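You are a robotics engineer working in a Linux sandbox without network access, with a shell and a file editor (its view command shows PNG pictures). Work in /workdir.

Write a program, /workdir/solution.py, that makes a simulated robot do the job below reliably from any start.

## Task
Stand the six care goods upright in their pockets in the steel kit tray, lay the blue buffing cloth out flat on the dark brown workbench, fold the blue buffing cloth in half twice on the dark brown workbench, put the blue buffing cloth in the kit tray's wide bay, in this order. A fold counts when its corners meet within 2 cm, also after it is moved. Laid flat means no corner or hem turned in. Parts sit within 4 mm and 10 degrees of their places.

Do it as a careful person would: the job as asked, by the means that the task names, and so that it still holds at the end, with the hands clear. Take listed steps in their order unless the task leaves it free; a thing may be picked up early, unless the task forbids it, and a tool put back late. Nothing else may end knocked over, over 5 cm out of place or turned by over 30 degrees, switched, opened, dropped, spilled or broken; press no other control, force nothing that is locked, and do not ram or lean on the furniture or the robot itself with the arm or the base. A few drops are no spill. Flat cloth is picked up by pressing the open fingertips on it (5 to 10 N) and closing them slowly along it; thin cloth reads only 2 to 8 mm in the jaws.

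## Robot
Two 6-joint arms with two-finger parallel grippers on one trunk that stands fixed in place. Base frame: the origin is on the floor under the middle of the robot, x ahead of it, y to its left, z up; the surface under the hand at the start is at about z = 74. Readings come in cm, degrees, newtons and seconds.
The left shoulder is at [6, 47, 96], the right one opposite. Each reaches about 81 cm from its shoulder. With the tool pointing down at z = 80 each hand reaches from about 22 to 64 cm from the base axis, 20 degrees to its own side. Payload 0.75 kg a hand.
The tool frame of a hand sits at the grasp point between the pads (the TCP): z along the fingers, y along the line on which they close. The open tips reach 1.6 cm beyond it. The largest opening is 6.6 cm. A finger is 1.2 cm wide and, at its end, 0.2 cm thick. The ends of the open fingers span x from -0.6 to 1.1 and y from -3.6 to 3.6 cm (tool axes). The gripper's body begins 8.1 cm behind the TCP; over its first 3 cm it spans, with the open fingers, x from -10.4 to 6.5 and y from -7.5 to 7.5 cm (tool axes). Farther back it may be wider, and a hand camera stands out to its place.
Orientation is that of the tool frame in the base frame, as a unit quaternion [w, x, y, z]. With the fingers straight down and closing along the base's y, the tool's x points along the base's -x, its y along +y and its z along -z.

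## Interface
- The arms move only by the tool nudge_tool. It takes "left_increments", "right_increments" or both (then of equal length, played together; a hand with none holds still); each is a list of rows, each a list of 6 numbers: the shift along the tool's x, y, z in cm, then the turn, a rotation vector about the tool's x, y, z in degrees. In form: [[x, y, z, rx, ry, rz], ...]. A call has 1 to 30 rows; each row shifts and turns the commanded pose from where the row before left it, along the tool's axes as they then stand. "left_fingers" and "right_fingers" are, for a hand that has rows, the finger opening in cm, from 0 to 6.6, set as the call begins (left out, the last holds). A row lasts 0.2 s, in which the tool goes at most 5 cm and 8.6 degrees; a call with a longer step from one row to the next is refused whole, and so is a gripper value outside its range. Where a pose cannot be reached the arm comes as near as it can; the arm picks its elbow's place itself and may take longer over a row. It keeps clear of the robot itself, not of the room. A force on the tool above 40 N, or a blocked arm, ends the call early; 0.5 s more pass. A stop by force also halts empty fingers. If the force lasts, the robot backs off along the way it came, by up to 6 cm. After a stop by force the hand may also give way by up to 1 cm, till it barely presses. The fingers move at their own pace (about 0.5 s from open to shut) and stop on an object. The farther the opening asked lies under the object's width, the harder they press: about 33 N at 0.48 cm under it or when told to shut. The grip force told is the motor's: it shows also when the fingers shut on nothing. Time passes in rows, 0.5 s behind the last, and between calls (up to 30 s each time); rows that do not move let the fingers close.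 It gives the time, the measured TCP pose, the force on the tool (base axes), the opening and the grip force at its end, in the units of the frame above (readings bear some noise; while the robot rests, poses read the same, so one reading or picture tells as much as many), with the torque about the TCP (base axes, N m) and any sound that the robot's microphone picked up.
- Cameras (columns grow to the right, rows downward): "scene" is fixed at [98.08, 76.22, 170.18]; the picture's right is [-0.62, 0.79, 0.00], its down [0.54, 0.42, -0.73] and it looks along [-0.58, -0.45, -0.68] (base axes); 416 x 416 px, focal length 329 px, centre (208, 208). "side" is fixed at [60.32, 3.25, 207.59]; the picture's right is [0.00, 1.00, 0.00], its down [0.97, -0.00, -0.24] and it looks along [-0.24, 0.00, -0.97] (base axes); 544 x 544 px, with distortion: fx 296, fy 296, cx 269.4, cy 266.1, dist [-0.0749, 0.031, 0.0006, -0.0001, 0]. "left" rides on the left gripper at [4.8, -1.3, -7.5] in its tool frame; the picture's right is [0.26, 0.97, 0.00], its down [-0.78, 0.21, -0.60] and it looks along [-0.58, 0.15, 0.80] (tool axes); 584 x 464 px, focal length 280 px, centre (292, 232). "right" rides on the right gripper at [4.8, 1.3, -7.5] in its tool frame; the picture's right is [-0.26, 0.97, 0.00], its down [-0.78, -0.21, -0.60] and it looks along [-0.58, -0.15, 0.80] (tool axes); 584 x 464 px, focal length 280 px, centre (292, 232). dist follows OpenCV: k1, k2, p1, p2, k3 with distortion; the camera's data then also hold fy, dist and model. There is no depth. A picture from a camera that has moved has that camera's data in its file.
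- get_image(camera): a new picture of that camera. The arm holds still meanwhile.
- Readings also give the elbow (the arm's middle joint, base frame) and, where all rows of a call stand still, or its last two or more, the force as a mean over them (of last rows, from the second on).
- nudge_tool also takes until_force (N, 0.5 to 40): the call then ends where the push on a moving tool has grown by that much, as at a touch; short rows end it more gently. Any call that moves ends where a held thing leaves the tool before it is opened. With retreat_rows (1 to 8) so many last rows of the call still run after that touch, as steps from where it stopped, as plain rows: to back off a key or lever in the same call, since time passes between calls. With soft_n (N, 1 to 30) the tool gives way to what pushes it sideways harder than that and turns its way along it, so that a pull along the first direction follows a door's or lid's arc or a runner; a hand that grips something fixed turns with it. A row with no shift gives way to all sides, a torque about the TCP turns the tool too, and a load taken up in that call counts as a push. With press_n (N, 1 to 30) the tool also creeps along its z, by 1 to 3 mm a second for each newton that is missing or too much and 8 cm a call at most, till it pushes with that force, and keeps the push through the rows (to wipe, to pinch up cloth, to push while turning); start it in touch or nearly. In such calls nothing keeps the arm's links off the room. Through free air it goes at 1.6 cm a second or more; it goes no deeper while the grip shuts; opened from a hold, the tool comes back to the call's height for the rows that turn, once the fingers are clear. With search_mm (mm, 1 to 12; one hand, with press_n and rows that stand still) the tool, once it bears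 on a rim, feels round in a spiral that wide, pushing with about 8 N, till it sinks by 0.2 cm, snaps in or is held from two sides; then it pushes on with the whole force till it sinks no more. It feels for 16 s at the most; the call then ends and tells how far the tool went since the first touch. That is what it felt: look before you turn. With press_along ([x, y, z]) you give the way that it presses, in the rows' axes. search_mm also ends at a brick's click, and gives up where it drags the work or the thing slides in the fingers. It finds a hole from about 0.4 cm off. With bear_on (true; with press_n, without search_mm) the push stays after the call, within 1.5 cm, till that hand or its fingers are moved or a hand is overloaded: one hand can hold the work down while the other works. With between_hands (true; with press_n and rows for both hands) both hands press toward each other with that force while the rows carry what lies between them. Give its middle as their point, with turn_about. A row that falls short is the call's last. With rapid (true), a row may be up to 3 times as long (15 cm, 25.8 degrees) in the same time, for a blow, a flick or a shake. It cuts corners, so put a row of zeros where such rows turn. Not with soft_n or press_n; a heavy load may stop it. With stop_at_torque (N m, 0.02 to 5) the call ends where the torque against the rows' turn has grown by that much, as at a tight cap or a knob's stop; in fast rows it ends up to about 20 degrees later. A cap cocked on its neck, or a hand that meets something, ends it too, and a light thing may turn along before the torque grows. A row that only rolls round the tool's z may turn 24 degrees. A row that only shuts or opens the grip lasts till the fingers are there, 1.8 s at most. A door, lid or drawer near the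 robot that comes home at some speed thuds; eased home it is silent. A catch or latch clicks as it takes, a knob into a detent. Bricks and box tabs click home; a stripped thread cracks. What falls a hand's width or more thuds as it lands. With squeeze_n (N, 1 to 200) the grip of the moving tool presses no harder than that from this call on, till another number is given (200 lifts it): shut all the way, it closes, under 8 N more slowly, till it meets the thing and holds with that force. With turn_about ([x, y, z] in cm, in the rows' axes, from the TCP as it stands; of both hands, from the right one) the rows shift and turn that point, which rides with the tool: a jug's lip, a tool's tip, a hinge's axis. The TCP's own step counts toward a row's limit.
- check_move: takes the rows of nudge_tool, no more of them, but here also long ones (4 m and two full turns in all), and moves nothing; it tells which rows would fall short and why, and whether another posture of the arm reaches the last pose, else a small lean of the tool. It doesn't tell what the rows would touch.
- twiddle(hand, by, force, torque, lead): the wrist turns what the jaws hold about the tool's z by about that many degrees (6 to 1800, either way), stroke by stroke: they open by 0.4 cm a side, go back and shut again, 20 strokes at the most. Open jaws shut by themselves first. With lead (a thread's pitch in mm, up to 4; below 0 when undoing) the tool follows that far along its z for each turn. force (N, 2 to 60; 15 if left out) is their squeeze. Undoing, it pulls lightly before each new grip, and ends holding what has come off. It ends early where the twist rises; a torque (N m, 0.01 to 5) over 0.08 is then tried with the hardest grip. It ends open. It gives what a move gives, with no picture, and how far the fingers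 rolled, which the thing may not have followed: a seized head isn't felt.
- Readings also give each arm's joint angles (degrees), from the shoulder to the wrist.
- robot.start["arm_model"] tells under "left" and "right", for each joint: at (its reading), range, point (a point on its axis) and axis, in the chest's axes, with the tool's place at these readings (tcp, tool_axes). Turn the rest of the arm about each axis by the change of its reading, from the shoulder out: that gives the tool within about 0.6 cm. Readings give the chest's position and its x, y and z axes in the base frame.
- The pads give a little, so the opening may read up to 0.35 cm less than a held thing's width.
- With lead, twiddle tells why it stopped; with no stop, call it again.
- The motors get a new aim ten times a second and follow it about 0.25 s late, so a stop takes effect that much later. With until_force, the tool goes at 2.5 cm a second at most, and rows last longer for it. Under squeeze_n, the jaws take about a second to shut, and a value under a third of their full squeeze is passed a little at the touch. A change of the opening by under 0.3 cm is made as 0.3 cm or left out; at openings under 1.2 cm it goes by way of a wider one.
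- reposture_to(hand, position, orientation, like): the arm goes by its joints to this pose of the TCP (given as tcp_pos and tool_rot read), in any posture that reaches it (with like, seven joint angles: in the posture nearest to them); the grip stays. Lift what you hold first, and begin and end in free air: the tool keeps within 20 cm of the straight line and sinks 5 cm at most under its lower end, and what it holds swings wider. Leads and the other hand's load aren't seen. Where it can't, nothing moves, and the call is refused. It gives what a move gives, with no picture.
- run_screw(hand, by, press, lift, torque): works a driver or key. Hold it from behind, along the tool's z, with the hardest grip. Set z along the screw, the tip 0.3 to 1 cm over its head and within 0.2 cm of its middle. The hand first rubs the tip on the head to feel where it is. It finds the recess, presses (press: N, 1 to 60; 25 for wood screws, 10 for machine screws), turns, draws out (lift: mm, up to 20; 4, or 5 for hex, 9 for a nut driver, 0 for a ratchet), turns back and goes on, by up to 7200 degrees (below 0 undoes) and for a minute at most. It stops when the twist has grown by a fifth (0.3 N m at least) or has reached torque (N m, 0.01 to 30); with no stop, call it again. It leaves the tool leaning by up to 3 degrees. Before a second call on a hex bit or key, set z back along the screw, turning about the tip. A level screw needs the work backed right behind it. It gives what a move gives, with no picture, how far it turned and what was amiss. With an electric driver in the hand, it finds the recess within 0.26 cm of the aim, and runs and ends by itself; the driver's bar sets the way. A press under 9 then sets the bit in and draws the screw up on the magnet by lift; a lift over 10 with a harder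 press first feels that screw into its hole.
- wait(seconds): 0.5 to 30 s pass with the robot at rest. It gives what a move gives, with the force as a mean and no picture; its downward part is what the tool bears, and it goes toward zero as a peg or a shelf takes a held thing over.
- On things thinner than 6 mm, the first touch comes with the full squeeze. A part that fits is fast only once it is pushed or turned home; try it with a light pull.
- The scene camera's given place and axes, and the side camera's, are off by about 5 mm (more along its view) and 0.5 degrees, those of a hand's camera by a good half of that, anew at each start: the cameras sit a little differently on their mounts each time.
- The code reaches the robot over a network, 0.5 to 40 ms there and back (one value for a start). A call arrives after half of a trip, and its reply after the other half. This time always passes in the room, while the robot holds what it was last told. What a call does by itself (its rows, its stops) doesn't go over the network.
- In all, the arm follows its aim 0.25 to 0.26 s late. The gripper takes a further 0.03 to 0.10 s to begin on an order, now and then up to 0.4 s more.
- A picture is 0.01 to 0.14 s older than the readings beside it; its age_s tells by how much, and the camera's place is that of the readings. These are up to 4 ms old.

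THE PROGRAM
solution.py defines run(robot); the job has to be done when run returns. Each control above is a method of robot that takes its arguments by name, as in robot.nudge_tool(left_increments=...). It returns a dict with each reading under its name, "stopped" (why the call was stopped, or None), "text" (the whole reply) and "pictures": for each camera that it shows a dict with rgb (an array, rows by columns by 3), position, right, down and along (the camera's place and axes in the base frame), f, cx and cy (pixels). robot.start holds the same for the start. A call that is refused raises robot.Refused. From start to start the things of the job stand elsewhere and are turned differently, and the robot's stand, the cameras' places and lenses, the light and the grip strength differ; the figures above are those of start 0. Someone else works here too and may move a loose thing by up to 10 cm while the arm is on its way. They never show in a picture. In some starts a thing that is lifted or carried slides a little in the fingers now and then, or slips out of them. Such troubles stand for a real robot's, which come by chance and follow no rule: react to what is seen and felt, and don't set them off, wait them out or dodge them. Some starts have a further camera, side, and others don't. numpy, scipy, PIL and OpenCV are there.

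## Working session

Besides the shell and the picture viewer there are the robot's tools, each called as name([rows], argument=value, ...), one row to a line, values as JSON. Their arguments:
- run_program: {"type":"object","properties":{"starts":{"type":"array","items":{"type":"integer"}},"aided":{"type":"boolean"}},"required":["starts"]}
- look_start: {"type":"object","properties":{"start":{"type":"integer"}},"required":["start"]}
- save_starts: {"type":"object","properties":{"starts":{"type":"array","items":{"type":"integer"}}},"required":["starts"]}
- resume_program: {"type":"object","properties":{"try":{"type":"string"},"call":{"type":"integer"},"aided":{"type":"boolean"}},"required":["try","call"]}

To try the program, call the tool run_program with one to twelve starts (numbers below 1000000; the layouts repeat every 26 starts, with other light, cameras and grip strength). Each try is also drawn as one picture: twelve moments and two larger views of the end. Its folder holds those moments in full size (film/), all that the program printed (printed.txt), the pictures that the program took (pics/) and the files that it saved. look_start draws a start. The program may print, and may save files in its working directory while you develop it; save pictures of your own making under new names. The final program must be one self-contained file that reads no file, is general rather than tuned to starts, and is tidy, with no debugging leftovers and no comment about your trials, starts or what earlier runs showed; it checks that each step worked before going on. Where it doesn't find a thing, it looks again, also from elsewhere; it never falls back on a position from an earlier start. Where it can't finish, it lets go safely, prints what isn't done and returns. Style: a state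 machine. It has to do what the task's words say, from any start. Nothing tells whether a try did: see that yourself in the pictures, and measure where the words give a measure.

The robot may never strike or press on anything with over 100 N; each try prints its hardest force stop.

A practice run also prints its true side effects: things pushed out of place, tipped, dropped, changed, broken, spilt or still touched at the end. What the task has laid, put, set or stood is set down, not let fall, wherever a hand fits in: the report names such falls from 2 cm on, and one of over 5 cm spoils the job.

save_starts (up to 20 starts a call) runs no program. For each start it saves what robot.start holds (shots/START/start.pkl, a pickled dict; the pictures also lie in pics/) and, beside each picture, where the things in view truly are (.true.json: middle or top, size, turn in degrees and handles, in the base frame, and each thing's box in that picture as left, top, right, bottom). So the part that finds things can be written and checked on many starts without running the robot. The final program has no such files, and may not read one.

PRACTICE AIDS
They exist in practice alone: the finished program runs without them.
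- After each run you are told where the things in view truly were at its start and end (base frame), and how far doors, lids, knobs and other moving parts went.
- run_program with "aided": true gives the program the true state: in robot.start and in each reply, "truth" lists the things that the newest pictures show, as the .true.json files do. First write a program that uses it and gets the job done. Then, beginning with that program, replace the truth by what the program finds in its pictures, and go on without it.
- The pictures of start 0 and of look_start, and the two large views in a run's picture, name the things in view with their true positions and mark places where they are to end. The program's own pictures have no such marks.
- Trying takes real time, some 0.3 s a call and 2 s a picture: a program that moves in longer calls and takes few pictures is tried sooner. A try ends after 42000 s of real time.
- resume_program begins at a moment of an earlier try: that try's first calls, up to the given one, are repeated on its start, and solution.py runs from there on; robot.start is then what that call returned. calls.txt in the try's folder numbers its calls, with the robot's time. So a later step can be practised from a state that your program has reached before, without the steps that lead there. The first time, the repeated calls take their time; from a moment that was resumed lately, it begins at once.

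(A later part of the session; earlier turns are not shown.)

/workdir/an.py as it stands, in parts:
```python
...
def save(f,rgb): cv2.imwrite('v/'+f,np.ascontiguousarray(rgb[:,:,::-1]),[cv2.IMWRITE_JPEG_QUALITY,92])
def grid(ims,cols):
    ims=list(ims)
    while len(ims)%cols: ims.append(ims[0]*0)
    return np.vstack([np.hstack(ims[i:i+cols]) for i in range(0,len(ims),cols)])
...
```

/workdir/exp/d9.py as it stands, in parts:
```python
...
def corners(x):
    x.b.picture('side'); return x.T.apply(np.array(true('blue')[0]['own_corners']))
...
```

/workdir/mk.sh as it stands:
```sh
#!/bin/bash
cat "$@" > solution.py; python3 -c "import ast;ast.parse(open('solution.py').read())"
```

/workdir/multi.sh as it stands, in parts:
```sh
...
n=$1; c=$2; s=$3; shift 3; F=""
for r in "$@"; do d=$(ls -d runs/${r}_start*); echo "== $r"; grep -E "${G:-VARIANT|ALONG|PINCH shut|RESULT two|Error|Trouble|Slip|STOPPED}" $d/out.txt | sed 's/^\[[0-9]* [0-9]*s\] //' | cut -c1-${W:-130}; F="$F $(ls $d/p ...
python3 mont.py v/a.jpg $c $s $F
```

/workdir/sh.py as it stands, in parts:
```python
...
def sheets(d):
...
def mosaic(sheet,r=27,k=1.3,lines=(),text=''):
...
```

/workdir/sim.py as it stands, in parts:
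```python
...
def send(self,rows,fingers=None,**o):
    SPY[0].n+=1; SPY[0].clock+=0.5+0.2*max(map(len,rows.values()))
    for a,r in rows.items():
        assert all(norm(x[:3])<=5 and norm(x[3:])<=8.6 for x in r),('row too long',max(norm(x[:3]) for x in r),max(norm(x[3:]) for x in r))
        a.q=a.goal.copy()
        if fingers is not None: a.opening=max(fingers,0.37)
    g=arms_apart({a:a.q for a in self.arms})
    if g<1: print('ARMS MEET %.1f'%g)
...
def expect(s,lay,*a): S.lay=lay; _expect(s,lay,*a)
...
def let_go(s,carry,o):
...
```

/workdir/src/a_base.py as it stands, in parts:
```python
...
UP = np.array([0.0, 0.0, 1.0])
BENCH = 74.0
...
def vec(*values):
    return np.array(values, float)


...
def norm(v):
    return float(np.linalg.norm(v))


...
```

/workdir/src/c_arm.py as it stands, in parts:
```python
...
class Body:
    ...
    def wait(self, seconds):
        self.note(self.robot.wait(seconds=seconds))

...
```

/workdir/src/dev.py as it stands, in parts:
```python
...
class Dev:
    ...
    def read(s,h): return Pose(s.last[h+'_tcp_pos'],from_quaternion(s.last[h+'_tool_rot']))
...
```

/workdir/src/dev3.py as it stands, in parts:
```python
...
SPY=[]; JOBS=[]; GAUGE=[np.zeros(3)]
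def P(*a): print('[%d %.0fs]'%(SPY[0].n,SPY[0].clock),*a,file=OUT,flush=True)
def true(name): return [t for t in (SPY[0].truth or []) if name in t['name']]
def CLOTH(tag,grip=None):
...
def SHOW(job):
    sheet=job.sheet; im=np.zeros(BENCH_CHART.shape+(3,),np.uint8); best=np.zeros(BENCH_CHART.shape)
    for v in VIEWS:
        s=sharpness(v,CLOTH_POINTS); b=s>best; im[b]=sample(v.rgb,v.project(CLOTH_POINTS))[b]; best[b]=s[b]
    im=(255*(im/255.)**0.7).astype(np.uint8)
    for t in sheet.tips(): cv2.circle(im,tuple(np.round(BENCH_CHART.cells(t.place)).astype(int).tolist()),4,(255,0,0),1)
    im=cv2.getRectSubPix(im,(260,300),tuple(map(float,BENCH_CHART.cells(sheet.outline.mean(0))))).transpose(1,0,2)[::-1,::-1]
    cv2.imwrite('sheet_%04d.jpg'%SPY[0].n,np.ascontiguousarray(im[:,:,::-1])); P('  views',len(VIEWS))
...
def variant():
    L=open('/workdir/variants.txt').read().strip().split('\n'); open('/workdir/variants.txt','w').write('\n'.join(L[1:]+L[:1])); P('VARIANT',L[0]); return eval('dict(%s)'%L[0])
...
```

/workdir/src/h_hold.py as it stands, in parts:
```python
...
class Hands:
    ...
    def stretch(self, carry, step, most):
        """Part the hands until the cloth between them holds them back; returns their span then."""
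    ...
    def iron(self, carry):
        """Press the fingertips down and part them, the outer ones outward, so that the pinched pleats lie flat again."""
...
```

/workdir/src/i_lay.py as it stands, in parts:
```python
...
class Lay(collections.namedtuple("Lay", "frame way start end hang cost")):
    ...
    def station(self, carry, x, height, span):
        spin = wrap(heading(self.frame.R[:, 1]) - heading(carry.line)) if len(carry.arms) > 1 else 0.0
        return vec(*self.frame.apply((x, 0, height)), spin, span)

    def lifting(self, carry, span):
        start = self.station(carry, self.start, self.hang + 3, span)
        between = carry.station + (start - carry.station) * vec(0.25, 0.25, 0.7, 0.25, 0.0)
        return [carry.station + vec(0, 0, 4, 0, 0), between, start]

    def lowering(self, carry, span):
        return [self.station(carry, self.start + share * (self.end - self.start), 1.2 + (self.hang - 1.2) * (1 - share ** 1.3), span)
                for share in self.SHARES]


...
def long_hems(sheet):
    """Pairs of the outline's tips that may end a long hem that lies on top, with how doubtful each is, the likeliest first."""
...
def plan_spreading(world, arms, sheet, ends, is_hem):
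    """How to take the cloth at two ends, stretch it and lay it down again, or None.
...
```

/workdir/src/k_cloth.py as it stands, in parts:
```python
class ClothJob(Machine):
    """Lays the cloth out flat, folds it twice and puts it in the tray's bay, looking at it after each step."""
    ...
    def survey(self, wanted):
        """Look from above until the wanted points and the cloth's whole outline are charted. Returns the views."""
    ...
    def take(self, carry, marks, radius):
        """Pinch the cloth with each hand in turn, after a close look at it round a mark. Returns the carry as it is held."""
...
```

View /workdir/v/a.jpg

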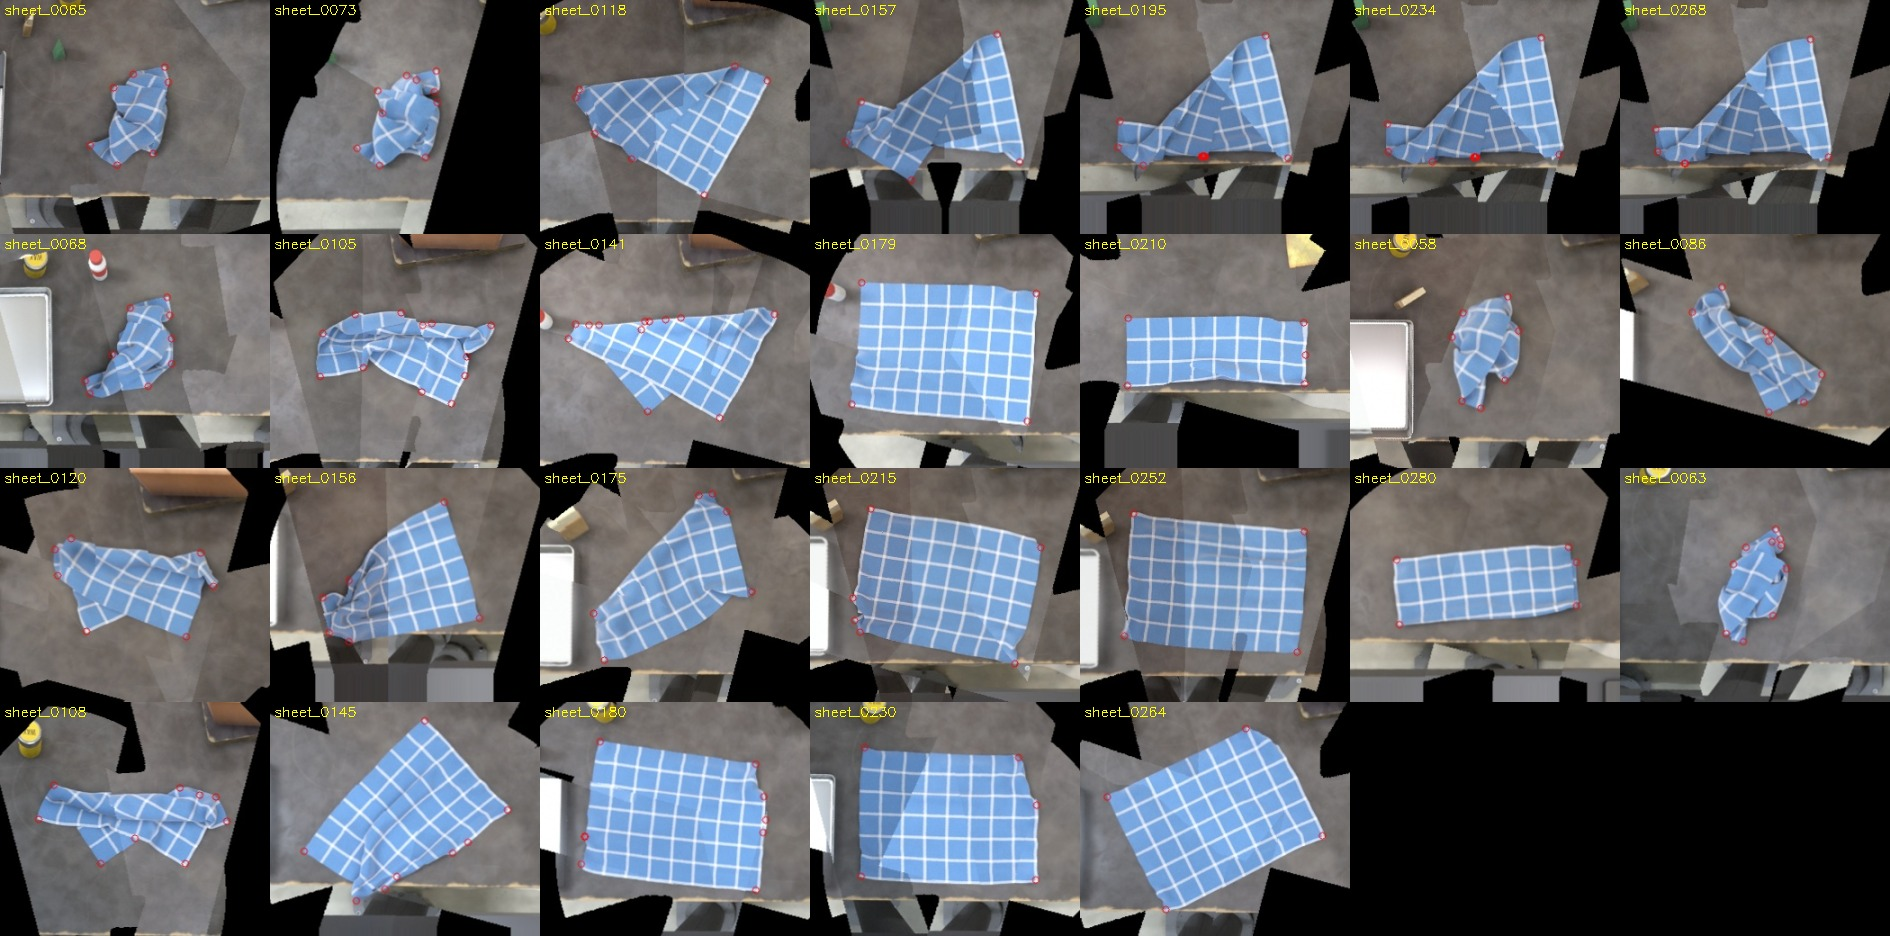

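```bash
cd /workdir
cat > exp/u1.py <<'E'

def HANG(tag):
    r=SPY[0].get_image(camera='scene'); t=true('blue')
    if not t: return P('HANG',tag,'not seen')
    c=np.array(t[0]['own_corners']); d=lambda i,j:round(norm(c[i]-c[j]),1)
    P('HANG',tag,(c-BENCH*UP).round(1).tolist(),'01 %s 12 %s 23 %s 30 %s'%(d(0,1),d(1,2),d(2,3),d(3,0)))
def shake(body,arms,vector,times):
    rows={}
    for arm in arms:
        v=arm.command.R.T@vector; rows[arm]=[[*map(float,s*v),0.,0.,0.] for s in [0.5]+[-1,1]*times+[-0.5]]
    body.send(rows,rapid=True)
def spread(self):
    V=variant(); world,sheet,hands=self.world,self.sheet,self.hands
    hems=long_hems(sheet); ends=hems[V.get('hem',0)][1:]
    plan=plan_spreading(world,self.arms,sheet,ends,True)
    carry=self.take(plan.carry,plan.ends,6.0)
    self.expect(plan.lay,plan.lay.hang+2,plan.most+3)
    hands.carry(carry,plan.lay.lifting(carry,plan.least))
    span=hands.stretch(carry,1.2,plan.most)
    hands.carry(carry,[carry.station+vec(0,0,0,0,span-carry.station[4])])
    self.body.wait(1.0); HANG('hang')
    if V.get('shake'):
        hands.carry(carry,[carry.station+vec(-8,0,6,0,-1.5)])
        for vector in V['shake']:
            try: shake(self.body,carry.arms,vec(*vector),3)
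            except Slip as e: P('SLIP',e)
            self.body.wait(2.0); HANG('shaken %s'%(vector,))
        hands.carry(carry,[carry.station+vec(8,0,-6,0,1.5)])
    for st in plan.lay.lowering(carry,span)[:3]:
        hands.carry(carry,[st],2.0); HANG('low %.1f'%(st[2]-BENCH))
    hands.carry(carry,plan.lay.lowering(carry,span)[3:],2.0)
    hands.iron(carry); hands.let_go(carry,4.5)
    self.survey(self.expected); CLOTH('decide'); SHOW(self)
ClothJob.spread=spread
E
echo "shake=[(8,0,0),(0,0,8),(14,0,0)]" > variants.txt; echo "goods=0" > opts.txt; ./mk.sh src/[a-k]_*.py src/dev3.py exp/u1.py; ls runs/123_start20/ck_*; grep -n "^23[01]" runs/123_start20/calls.txt | cut -c1-100
```

```text
runs/123_start20/ck_108.pkz
runs/123_start20/ck_145.pkz
runs/123_start20/ck_180.pkz
runs/123_start20/ck_230.pkz
runs/123_start20/ck_264.pkz
runs/123_start20/ck_41.pkz
runs/123_start20/ck_63.pkz
230:230 419.3 s get_image
231:231 423.3 s nudge_tool
```

resume_program(try="123_start20", call=230, aided=true)

```text
start 20: the program ran to its end; ended at 503 s after 53 calls; force stops 0; side effects: none; picture: runs/124_start20/film.png
truly, at the start (base frame, cm): steel kit tray middle [38.0, 33.4, 75.4], turned -90.0 degrees; polish bottle middle [55.5, 28.5, 78.4], turned 39.0 degrees; wax jar middle [64.7, 12.3, 76.0], turned 86.0 degrees; buffing bar middle [73.6, 42.4, 77.1], turned 46.0 degrees; buffing bar middle [73.8, 32.1, 77.1], turned 169.0 degrees; scouring block middle [74.5, 19.5, 76.3], turned 27.0 degrees; hand brush middle [58.5, 37.3, 76.5], turned -103.0 degrees; blue buffing cloth middle [40.9, -12.1, 76.5], its own corners [[43.7, -18.1, 74.1], [53.2, -16.0, 74.1], [44.9, -17.9, 78.3], [28.1, -6.3, 74.2]], 19% lying open; dark brown workbench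 top [60.0, -30.5, 74.0], turned -90.0 degrees; kit tray's wide bay top [37.9, 29.9, 74.4], turned -90.0 degrees
truly, at the end (base frame, cm): steel kit tray middle [38.0, 33.4, 75.4], turned -90.0 degrees; polish bottle middle [55.5, 28.5, 78.4], turned 39.0 degrees; wax jar middle [64.7, 12.3, 76.0], turned 86.0 degrees; buffing bar middle [73.6, 42.4, 77.1], turned 46.0 degrees; buffing bar middle [73.8, 32.1, 77.1], turned 169.0 degrees; scouring block middle [74.5, 19.5, 76.3], turned 27.0 degrees; hand brush middle [58.5, 37.3, 76.5], turned -103.0 degrees; blue buffing cloth middle [44.1, -9.2, 74.2], its own corners [[39.7, -33.2, 74.3], [60.5, -16.7, 74.1], [48.4, 15.1, 74.1], [22.4, 1.5, 74.1]], 98% lying open; dark brown workbench top [60.0, -30.5, 74.0], turned -90.0 degrees; kit tray's wide bay top [37.9, 29.9, 74.4], turned -90.0 degrees
```

```bash
cd /workdir; grep -E "HANG|TRUE|SLIP|STOP|Error|real" runs/124_start20/out.txt | cut -c1-220; ls runs/124_start20/pics | grep scene.png; python3 - <<'E'
import cv2,glob,numpy as np
fs=sorted(glob.glob('/workdir/runs/124_start20/pics/*scene.png'))
ims=[cv2.resize(cv2.imread(f)[60:260,70:270],None,fx=2.2,fy=2.2,interpolation=cv2.INTER_CUBIC) for f in fs[-8:]]
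while len(ims)%4: ims.append(ims[-1]*0)
cv2.imwrite('/workdir/v/a.jpg',np.vstack([np.hstack(ims[i:i+4]) for i in range(0,len(ims),4)]))
E
```

```text
[251 449s] HANG hang [[67.6, -14.8, 29.6], [67.5, -16.0, 8.8], [54.8, 17.8, 5.6], [53.4, 16.1, 29.2]] 01 20.8 12 36.2 23 23.7 30 34.0
[255 457s] HANG shaken (8, 0, 0) [[59.1, -14.4, 36.1], [61.2, -15.6, 14.9], [46.2, 17.9, 11.8], [45.6, 15.4, 35.6]] 01 21.3 12 36.8 23 23.9 30 32.7
[258 462s] HANG shaken (0, 0, 8) [[59.0, -14.4, 36.3], [59.8, -16.4, 15.2], [47.9, 18.2, 11.8], [46.0, 15.1, 35.5]] 01 21.2 12 36.7 23 24.0 30 32.2
[259 463s] SLIP left hand out of reach, approached as far as the arm can
[261 466s] HANG shaken (14, 0, 0) [[63.7, -14.5, 37.3], [64.3, -16.4, 16.2], [53.0, 18.4, 13.1], [51.8, 15.3, 36.8]] 01 21.2 12 36.7 23 23.9 30 32.1
[264 469s] HANG low 26.7 [[64.5, -16.5, 24.4], [64.8, -17.4, 3.0], [51.8, 17.1, 0.8], [50.4, 14.8, 24.7]] 01 21.4 12 36.9 23 24.1 30 34.3
[266 470s] HANG low 23.6 [[60.0, -18.7, 21.6], [61.7, -15.8, 0.5], [52.8, 17.3, 0.1], [45.9, 12.9, 21.7]] 01 21.4 12 34.3 23 23.1 30 34.6
[268 472s] HANG low 17.1 [[52.6, -22.1, 16.6], [61.7, -15.5, 0.1], [52.4, 16.9, 0.1], [38.6, 9.7, 15.0]] 01 20.0 12 33.7 23 21.5 30 34.8
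[282 497s] TRUE decide open 0.98 top 75.5 [[40.4, -33.7, 0.3], [61.2, -17.2, 0.1], [49.1, 14.6, 0.1], [23.1, 1.0, 0.1]] gaps [26.6 29.3 34.  38.8 42.2 49.1] level 49.1
[283 503s] real 696.6215395927429
290_scene.png
294_scene.png
297_scene.png
300_scene.png
303_scene.png
305_scene.png
307_scene.png
```

View /workdir/v/a.jpg

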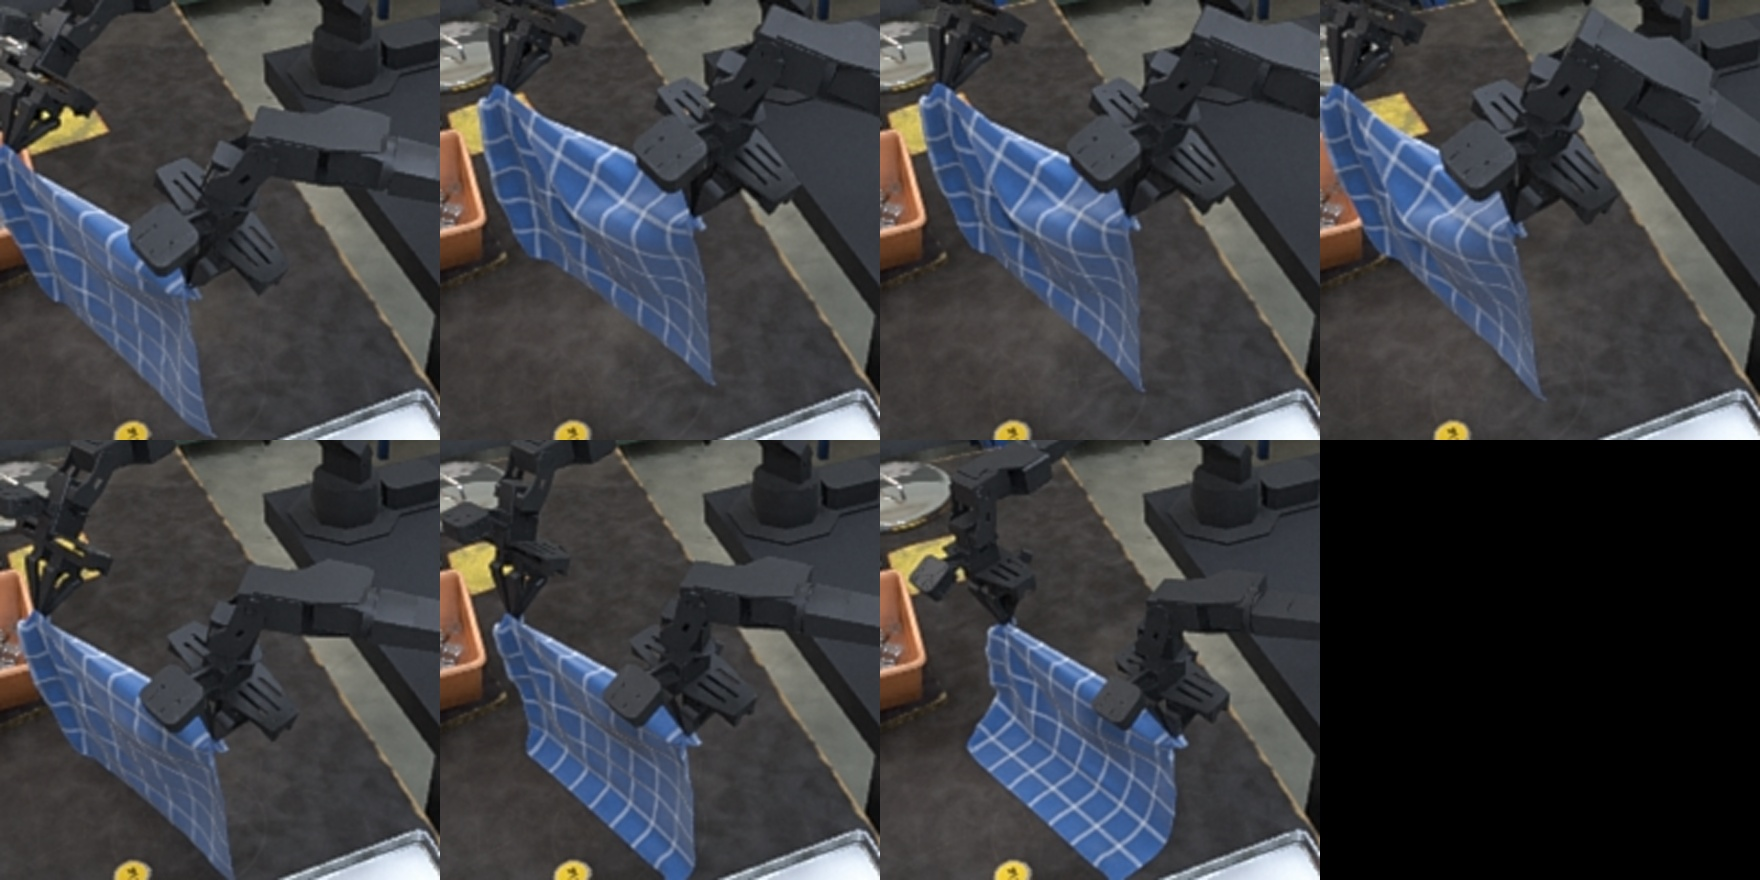

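```bash
cd /workdir; grep -E "plan|offset|pressed|pinched|iron|span" runs/123_start20/out.txt | sed 's/array//g; s/  */ /g' | sed -n '1,200p' | awk '/^\[145/,/^\[180/' | cut -c1-220; for s in 8 9; do grep -E " plan|pressed|pinched|iron" runs/123_start$s/out.txt | sed 's/array//g; s/  */ /g' | cut -c1-170 | tail -22; done
```

```text
[145 279s] plan [30.99 12.59] [ 60. -14.17] [(([32.74, 10.34]), 47, 0.0), (([ 57.5 , -12.67]), 47, 14.0)] lay [41.5 -4. ] -6 1 hang 28.0 cost 3.8
[147 283s] offset [-0.02 0.05] misfit 0.4 cloth 31
[150 286s] pressed right lean 14.0 [-0.2 -0.1 -0.1] F 5.1
[152 289s] pinched right 0.29
[154 294s] offset [1.73 0. ] misfit 2.2 cloth 27
[156 297s] pressed left lean 0.0 [-0.2 0.1 0. ] F 5.8
[158 299s] pinched left 0.26
[159 305s] span 28.9 lag -0.13
[160 306s] span 29.9 lag 0.09
[161 307s] span 31.1 lag 0.13
[162 307s] span 32.1 lag 0.34
[163 308s] span 32.5 lag 1.06
[166 316s] iron 2
[180 338s] plan [58.8 12.35] [ 53.8 -22.15] [(([57.3, 10.1]), -8, 19.0), (([ 52.55, -19.4 ]), -31, 0.0)] lay [41.5 -4. ] -6 1 hang 28.0 cost 3.8
[68 156s] plan [27.2 25. ] [48.8 8. ] [(([29.45, 22. ]), 254, 0.0), (([46.3 , 9.75]), 52, 36.0)] lay [41.5 -7. ] 0 1 hang 22.0 cost 1.2
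[72 165s] pressed left lean 0.0 [0. 0.1 0.3] F 16.8
[74 168s] pinched left 0.33
[80 179s] pressed right lean 38.0 [0.2 0.1 0.5] F 6.0
[82 181s] pinched right 0.28
[90 197s] iron 2
[105 224s] plan [41.8 9.2] [ 52.4 -29.4] [(([43.3, 6.7]), 15, 0.0), (([ 50.15, -26.65]), 60, 0.0)] lay [41.5 -7. ] 0 1 hang 22.0 cost 1.2
[109 230s] pressed right lean 0.0 [-0.2 -0.1 0.4] F 12.8
[111 233s] pinched right 0.3
[116 242s] pressed left lean 0.0 [ 0.2 -0.1 0.3] F 14.3
[118 244s] pinched left 0.28
[128 261s] iron 1
[141 282s] plan [50.37 17.37] [ 32.8 -16.29] [(([49.62, 14.62]), -28, 0.0), (([ 34.8 , -14.29]), -28, 0.0)] lay [41.5 -1. ] -6 -1 hang 28.0 cost 1.6
[146 289s] pressed right lean 0.0 [-0.1 0. 0.3] F 11.7
[148 292s] pinched right 0.28
[155 302s] pressed left lean 0.0 [0.3 0. 0.3] F 11.0
[157 304s] pinched left 0.26
[165 320s] iron 2
[183 348s] pressed right lean 0.0 [-0.1 -0.1 0.3] F 13.7
[185 355s] pinched right 0.26
[190 364s] pressed left lean 0.0 [-0.1 0.2 0.2] F 9.1
[192 367s] pinched left 0.23
[129 254s] pinched right 0.22
[134 264s] pressed left lean 35.0 [ 0.1 -0. 0.1] F 8.7
[136 268s] pinched left 0.42
[141 282s] iron 2
[160 315s] pressed right lean 0.0 [ 0.1 -0.1 0.1] F 7.3
[162 322s] pinched right 0.2
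[175 351s] plan [26.2 11.66] [ 41.4 -21.2] [(([27.45, 9.41]), 2, 0.0), (([ 41.4, -18.2]), 2, 0.0)] lay [43. -7.] -6 -1 hang 28.0 cost 3.1
[179 356s] pressed right lean 0.0 [ 0. -0.1 0.1] F 13.8
[181 359s] pinched right 0.22
[187 368s] pressed left lean 0.0 [-0.1 -0.1 0.1] F 14.6
[189 371s] pinched left 0.24
[199 390s] iron 1
[215 420s] plan [57.34 9.06] [ 48.83 -28.77] [(([56.09, 6.56]), -13, 23.0), (([ 48.58, -26.77]), 122, 0.0)] lay [43. -7.] -6 1 hang 28.0 cost 4.9
[222 433s] pressed right lean 0.0 [0.1 0.1 0. ] F 11.8
[224 435s] pinched right 0.16
[228 444s] pressed left lean 27.0 [0.2 0.1 0. ] F 7.5
[230 447s] pinched left 0.28
[237 464s] iron 2
[260 504s] pressed right lean 0.0 [-0. 0.1 -0. ] F 12.0
[262 511s] pinched right 0.28
[266 520s] pressed left lean 0.0 [0. 0.1 0.1] F 8.5
[268 527s] pinched left 0.28
```

```bash
cd /workdir && cat > /tmp/z.py <<'E'
exec(open('sh.py').read())
ims=[]
for d,ns in (('123_start9',(215,252,280)),('123_start8',(179,210)),('123_start20',(180,))):
    for s in sheets(d):
        if s.n in ns: ims.append(mosaic(s,24,2.6))
save(grid(ims,3))
E
grep -n "def grid\|def save" -A4 an.py; python3 /tmp/z.py
```

```text
16:def save(f,rgb): cv2.imwrite('v/'+f,np.ascontiguousarray(rgb[:,:,::-1]),[cv2.IMWRITE_JPEG_QUALITY,92])
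17:def grid(ims,cols):
18-    ims=list(ims)
19-    while len(ims)%cols: ims.append(ims[0]*0)
20-    return np.vstack([np.hstack(ims[i:i+cols]) for i in range(0,len(ims),cols)])
21-def hand_views(d,want=lambda e:True):Traceback (most recent call last):
  File "/tmp/z.py", line 6, in <module>
    save(grid(ims,3))
    ~~~~^^^^^^^^^^^^^
TypeError: save() missing 1 required positional argument: 'rgb'
```

View /workdir/v/a.jpg

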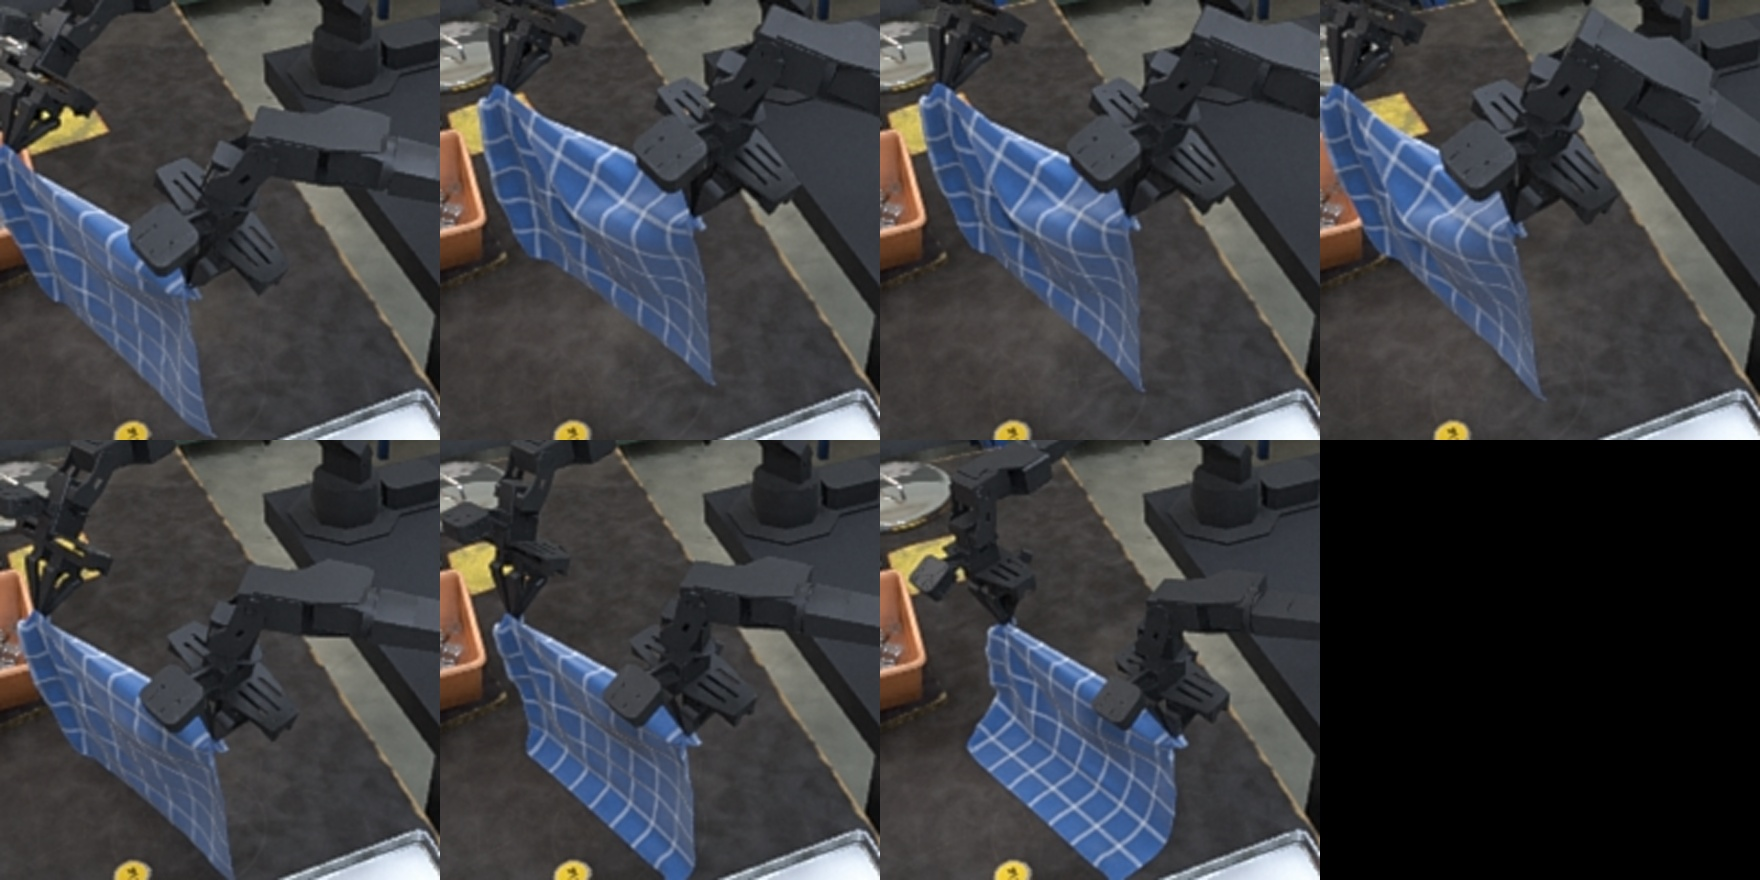

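```bash
cd /workdir && sed -i "s/^save(grid/save('a.jpg',grid/" /tmp/z.py && python3 /tmp/z.py
```

```text
(no output)
```

View /workdir/v/a.jpg

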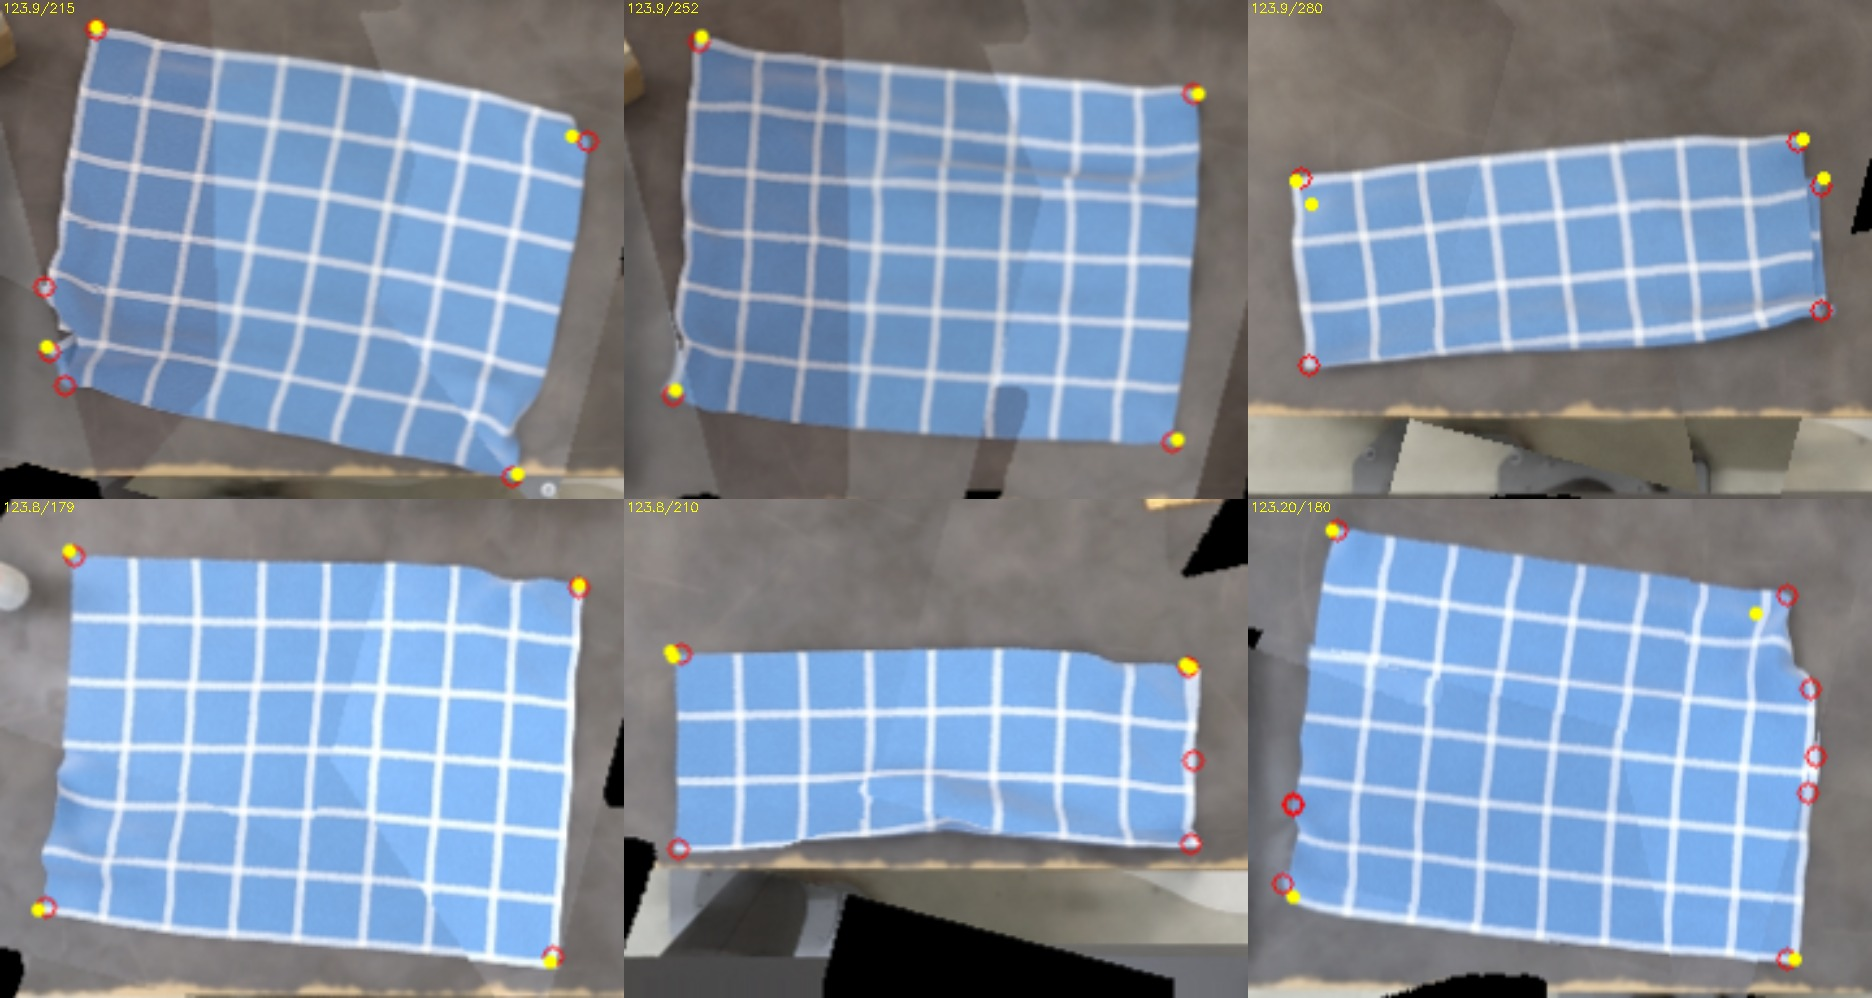

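```bash
cd /workdir && grep -E "^\[(179|19[0-9]|20[0-3]) " runs/123_start8/out.txt | cut -c1-420; sed -n 1,150p src/c_arm.py
```

```text
[179 341s] TRUE decide open 0.97 top 75.4 [[25.2, -19.0, 0.2], [54.3, -21.2, 0.1], [56.7, 18.0, 0.1], [29.2, 20.4, 0.1]] gaps [27.6 29.2 39.3 39.6 48.6 48.6] level 48.6
[179 341s]   views 3
[179 341s]   shape [29.97 40.07] [0.86 0.74]
[179 341s] VERDICT fold_once
[179 341s] KEPT fold_once
[179 341s] FOLD1 [(array([42.64, 16.91]), -95, 0.0), (array([ 39.85, -18.28]), 85, 0.0)] lay [ 31. -25.] 0 -1 cost 2.7
[190 364s]   pressed left lean 0.0 [-0.1  0.2  0.2] F 9.1
[192 367s]   pinched left 0.23
[197 379s] EXTRA nudge_tool {'right hand out of reach, approached as far as the arm can': "row 5 (row 5: the arm would meet the robot's body; short by 1.1 cm and 0.0 degrees)"}
[199 381s] TROUBLE fold_once right hand out of reach, approached as far as the arm can


# ---------------------------------------------------------------- arms

class Trouble(Exception):
    """A step did not go as planned; the job looks again and decides anew."""


class Slip(Trouble):
    """A call ended early: what was held left the hand, or the hand met something."""


def box_points(xs, ys, zs):
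    return np.array([(x, y, z) for x in xs for y in ys for z in zs], float)


def finger_points(side, opening):
    """Corners of one finger in the tool frame."""
    sections = ((TIP, -0.25, 0.95, 0.0, 0.2), (-3.1, -1.85, 1.9, 0.3, 2.2), (-5.9, -2.8, 2.7, 0.3, 2.4))
    return np.vstack([box_points((x0, x1), (side * (opening / 2 + y0), side * (opening / 2 + y1)), (z,))
                      for z, x0, x1, y0, y1 in sections])


GRIPPER = np.vstack([finger_points(-1, OPEN), finger_points(1, OPEN),
                     box_points((-10.4, 6.5), (-7.5, 7.5), (-8.1, -11.1))])


def finger_edges(opening):
    """Points on the fingertips' outline as the hand's camera sees it: points, tangents, outward directions."""
    rows = []
    for side in (-1, 1):
        y = opening / 2 + 0.013
        for start, along, length, outward in (
                (vec(0.855, side * y, TIP), vec(-1, 0, 0), 1.015, vec(0, -side, 0)),
                (vec(-0.16, side * y, TIP), vec(-0.341, side * 0.089, -1), 4.5, vec(0, -side, 0)),
                (vec(0.855, side * (y + 0.153), TIP), vec(0.202, side * 0.427, -1), 3.5, vec(1, 0, 0))):
            rows += [(start + along * length * share, unit(along), outward) for share in np.linspace(0.15, 0.85, 14)]
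    return [np.array(column) for column in zip(*rows)]


class Arm:
    """One arm: where it is read, where it truly is, and what to command to bring it somewhere.

    `errors` are the calibrated faults of the chain from the base to the camera: six joint offsets,
    the last link's shift and turn, and the base's shift and tilt."""

    ERROR_SPREAD = vec(1.2, 0.8, 0.5, 3, 3, 3, 0.3, 0.3, 0.4, 0.35, 0.35, 0.35, 0.9, 0.9, 0.4, 0.7, 0.7)
    JOINT_MARGIN = vec(5, 0.7, 5, 5, 5, 5)
    JOINT_PLAY = vec(0.08, 0.08, 0.08, 0.2, 0.25, 0.3)

    def __init__(self, side, start):
        self.side = side
        self.sign = 1 if side == "left" else -1
        chest = Pose(start["chest position"], Rotation.from_matrix(np.array(start["chest axes"]).T).as_matrix())
        self.model = Kinematics(start["arm_model"][side], chest)
        self.shoulder = self.model.shoulder
        self.note(start)
        self.given_mount = self.read.inverse() @ View(start["pictures"][side]).pose
        self.mount = self.given_mount
        self.errors = np.zeros(len(self.ERROR_SPREAD))
        self.command, self.aim, self.goal = self.read, self.q.copy(), self.q.copy()
        self.drift = np.zeros(6)
        self.give = np.column_stack([(0, 0.16, 0.19, 0.5, 0.5, 0), (0.24, 0.55, 0.45, 0.17, 0.15, 0.23)])
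        self.give_doubt = [np.diag(vec(sag, 0.15) ** 2) for sag in (0.01, 0.04, 0.04, 0.3, 0.3, 0.01)]

    def note(self, reply):
        self.read = Pose(reply[self.side + "_tcp_pos"], from_quaternion(reply[self.side + "_tool_rot"]))
        joints = np.array(reply[self.side + "_joint angles"])[self.model.used]
        finer = self.model.inverse(self.read, joints)
        self.q = finer if finer is not None and np.abs(finer - joints).max() < 0.5 else joints
        self.force = np.array(reply[self.side + "_wrist_force"], float)
        self.opening = reply[self.side + "_opening"]
        self.grip = reply[self.side + "_gripper_force"]

    # true poses

    def base_fault(self, errors):
        tilt = turn([errors[15], errors[16], 0.0])
        return Pose(errors[12:15] + self.shoulder - tilt @ self.shoulder, tilt)

    def camera_at(self, q, errors=None):
        """The camera's true pose at joint readings q, and its twist for a unit of each error."""
        errors = self.errors if errors is None else errors
        tool, points, axes = self.model.chain(q + errors[:6])
        camera = tool @ self.given_mount.moved(errors[6:12])
        spin = lambda axes, about: np.vstack([np.radians(np.cross(axes, camera.p - about)).T, axes.T])
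        slide = lambda axes: np.vstack([axes.T, np.zeros((3, 3))])
        slope = np.hstack([spin(axes, points), slide(tool.R.T), spin(tool.R.T, camera.p),
                           slide(np.eye(3)), spin(np.eye(3)[:2], self.shoulder)])
        return self.base_fault(errors) @ camera, slope

    def last_link(self):
        return self.given_mount.moved(self.errors[6:12]) @ self.mount.inverse()

    def tool_at(self, q):
        return self.base_fault(self.errors) @ self.model.forward(q + self.errors[:6]) @ self.last_link()

    @property
    def tool(self):
        return self.tool_at(self.q)

    def joints_for(self, pose, seed=None):
        """Joint readings at which the tool truly stands at `pose`, or None if that is out of easy reach."""
        plain = self.base_fault(self.errors).inverse() @ pose @ self.last_link().inverse()
        q = self.model.solve(plain, (self.goal if seed is None else seed) + self.errors[:6])
        if q is None:
            return None
        q = q - self.errors[:6]
        low, high = self.model.limits.T + np.outer((1, -1), self.JOINT_MARGIN)
        easy = (q > low).all() and (q < high).all() and q[2] > 18 and q[4] > 8 and abs(q[3]) < 110
        return q if easy else None

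    def viewpoints(self, point, distances, clear=85.0):
        """Joints at which the camera looks at a point from behind the fingers, the nearest and steepest first."""
        outward = heading(point - self.shoulder)
        for distance, yaw, lean in itertools.product(distances, (0, -50, 50, -100, 100), (0, 12, 24, -15)):
            R = pointing_down(outward + yaw, lean)
            tool = Pose(point - R @ self.mount.apply(distance * unit((0, -0.28, 1))), R)
            q = self.joints_for(tool, np.zeros(6))
            if q is not None and tool.apply(GRIPPER)[:, 2].min() > clear and tool.p[0] > 22:
                yield q

    # sag and friction

    def loads(self, q):
        """Rough gravity torque on each joint."""
        tool, points, axes = self.model.chain(q)
        masses = ((0.8, (points[1] + points[2]) / 2, 1), (0.6, (points[2] + points[4]) / 2, 2),
                  (0.9, points[4] + (tool.p - points[4]) * 0.42 - tool.R[:, 0], 5))
        torque = np.zeros(6)
        for mass, centre, last in masses:
            lever = np.cross(centre - points[:last + 1], UP)
            torque[:last + 1] -= 0.0981 * mass * (lever * axes[:last + 1]).sum(1)
        return torque

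    def aim_for(self, q, drift):
        """Joint command that brings the joints to q, when they last moved the way of `drift` (-1 to 1)."""
        return q - self.give[:, 0] * self.loads(q) + self.give[:, 1] * drift

    def learn_give(self, moved):
        """Refine sag and friction from where the joints came to rest in free air."""
        loads = self.loads(self.q)
        for i in np.flatnonzero(moved & (np.abs(self.drift) > 0.95)):
            feature = vec(loads[i], -self.drift[i])
            doubt = self.give_doubt[i]
            gain = doubt @ feature / (feature @ doubt @ feature + 0.25 ** 2)
            self.give[i] += gain * np.clip(self.q[i] - self.aim[i] - self.give[i] @ feature, -0.8, 0.8)
            self.give_doubt[i] = doubt - np.outer(gain, feature @ doubt)

    def row_to(self, aim):
```

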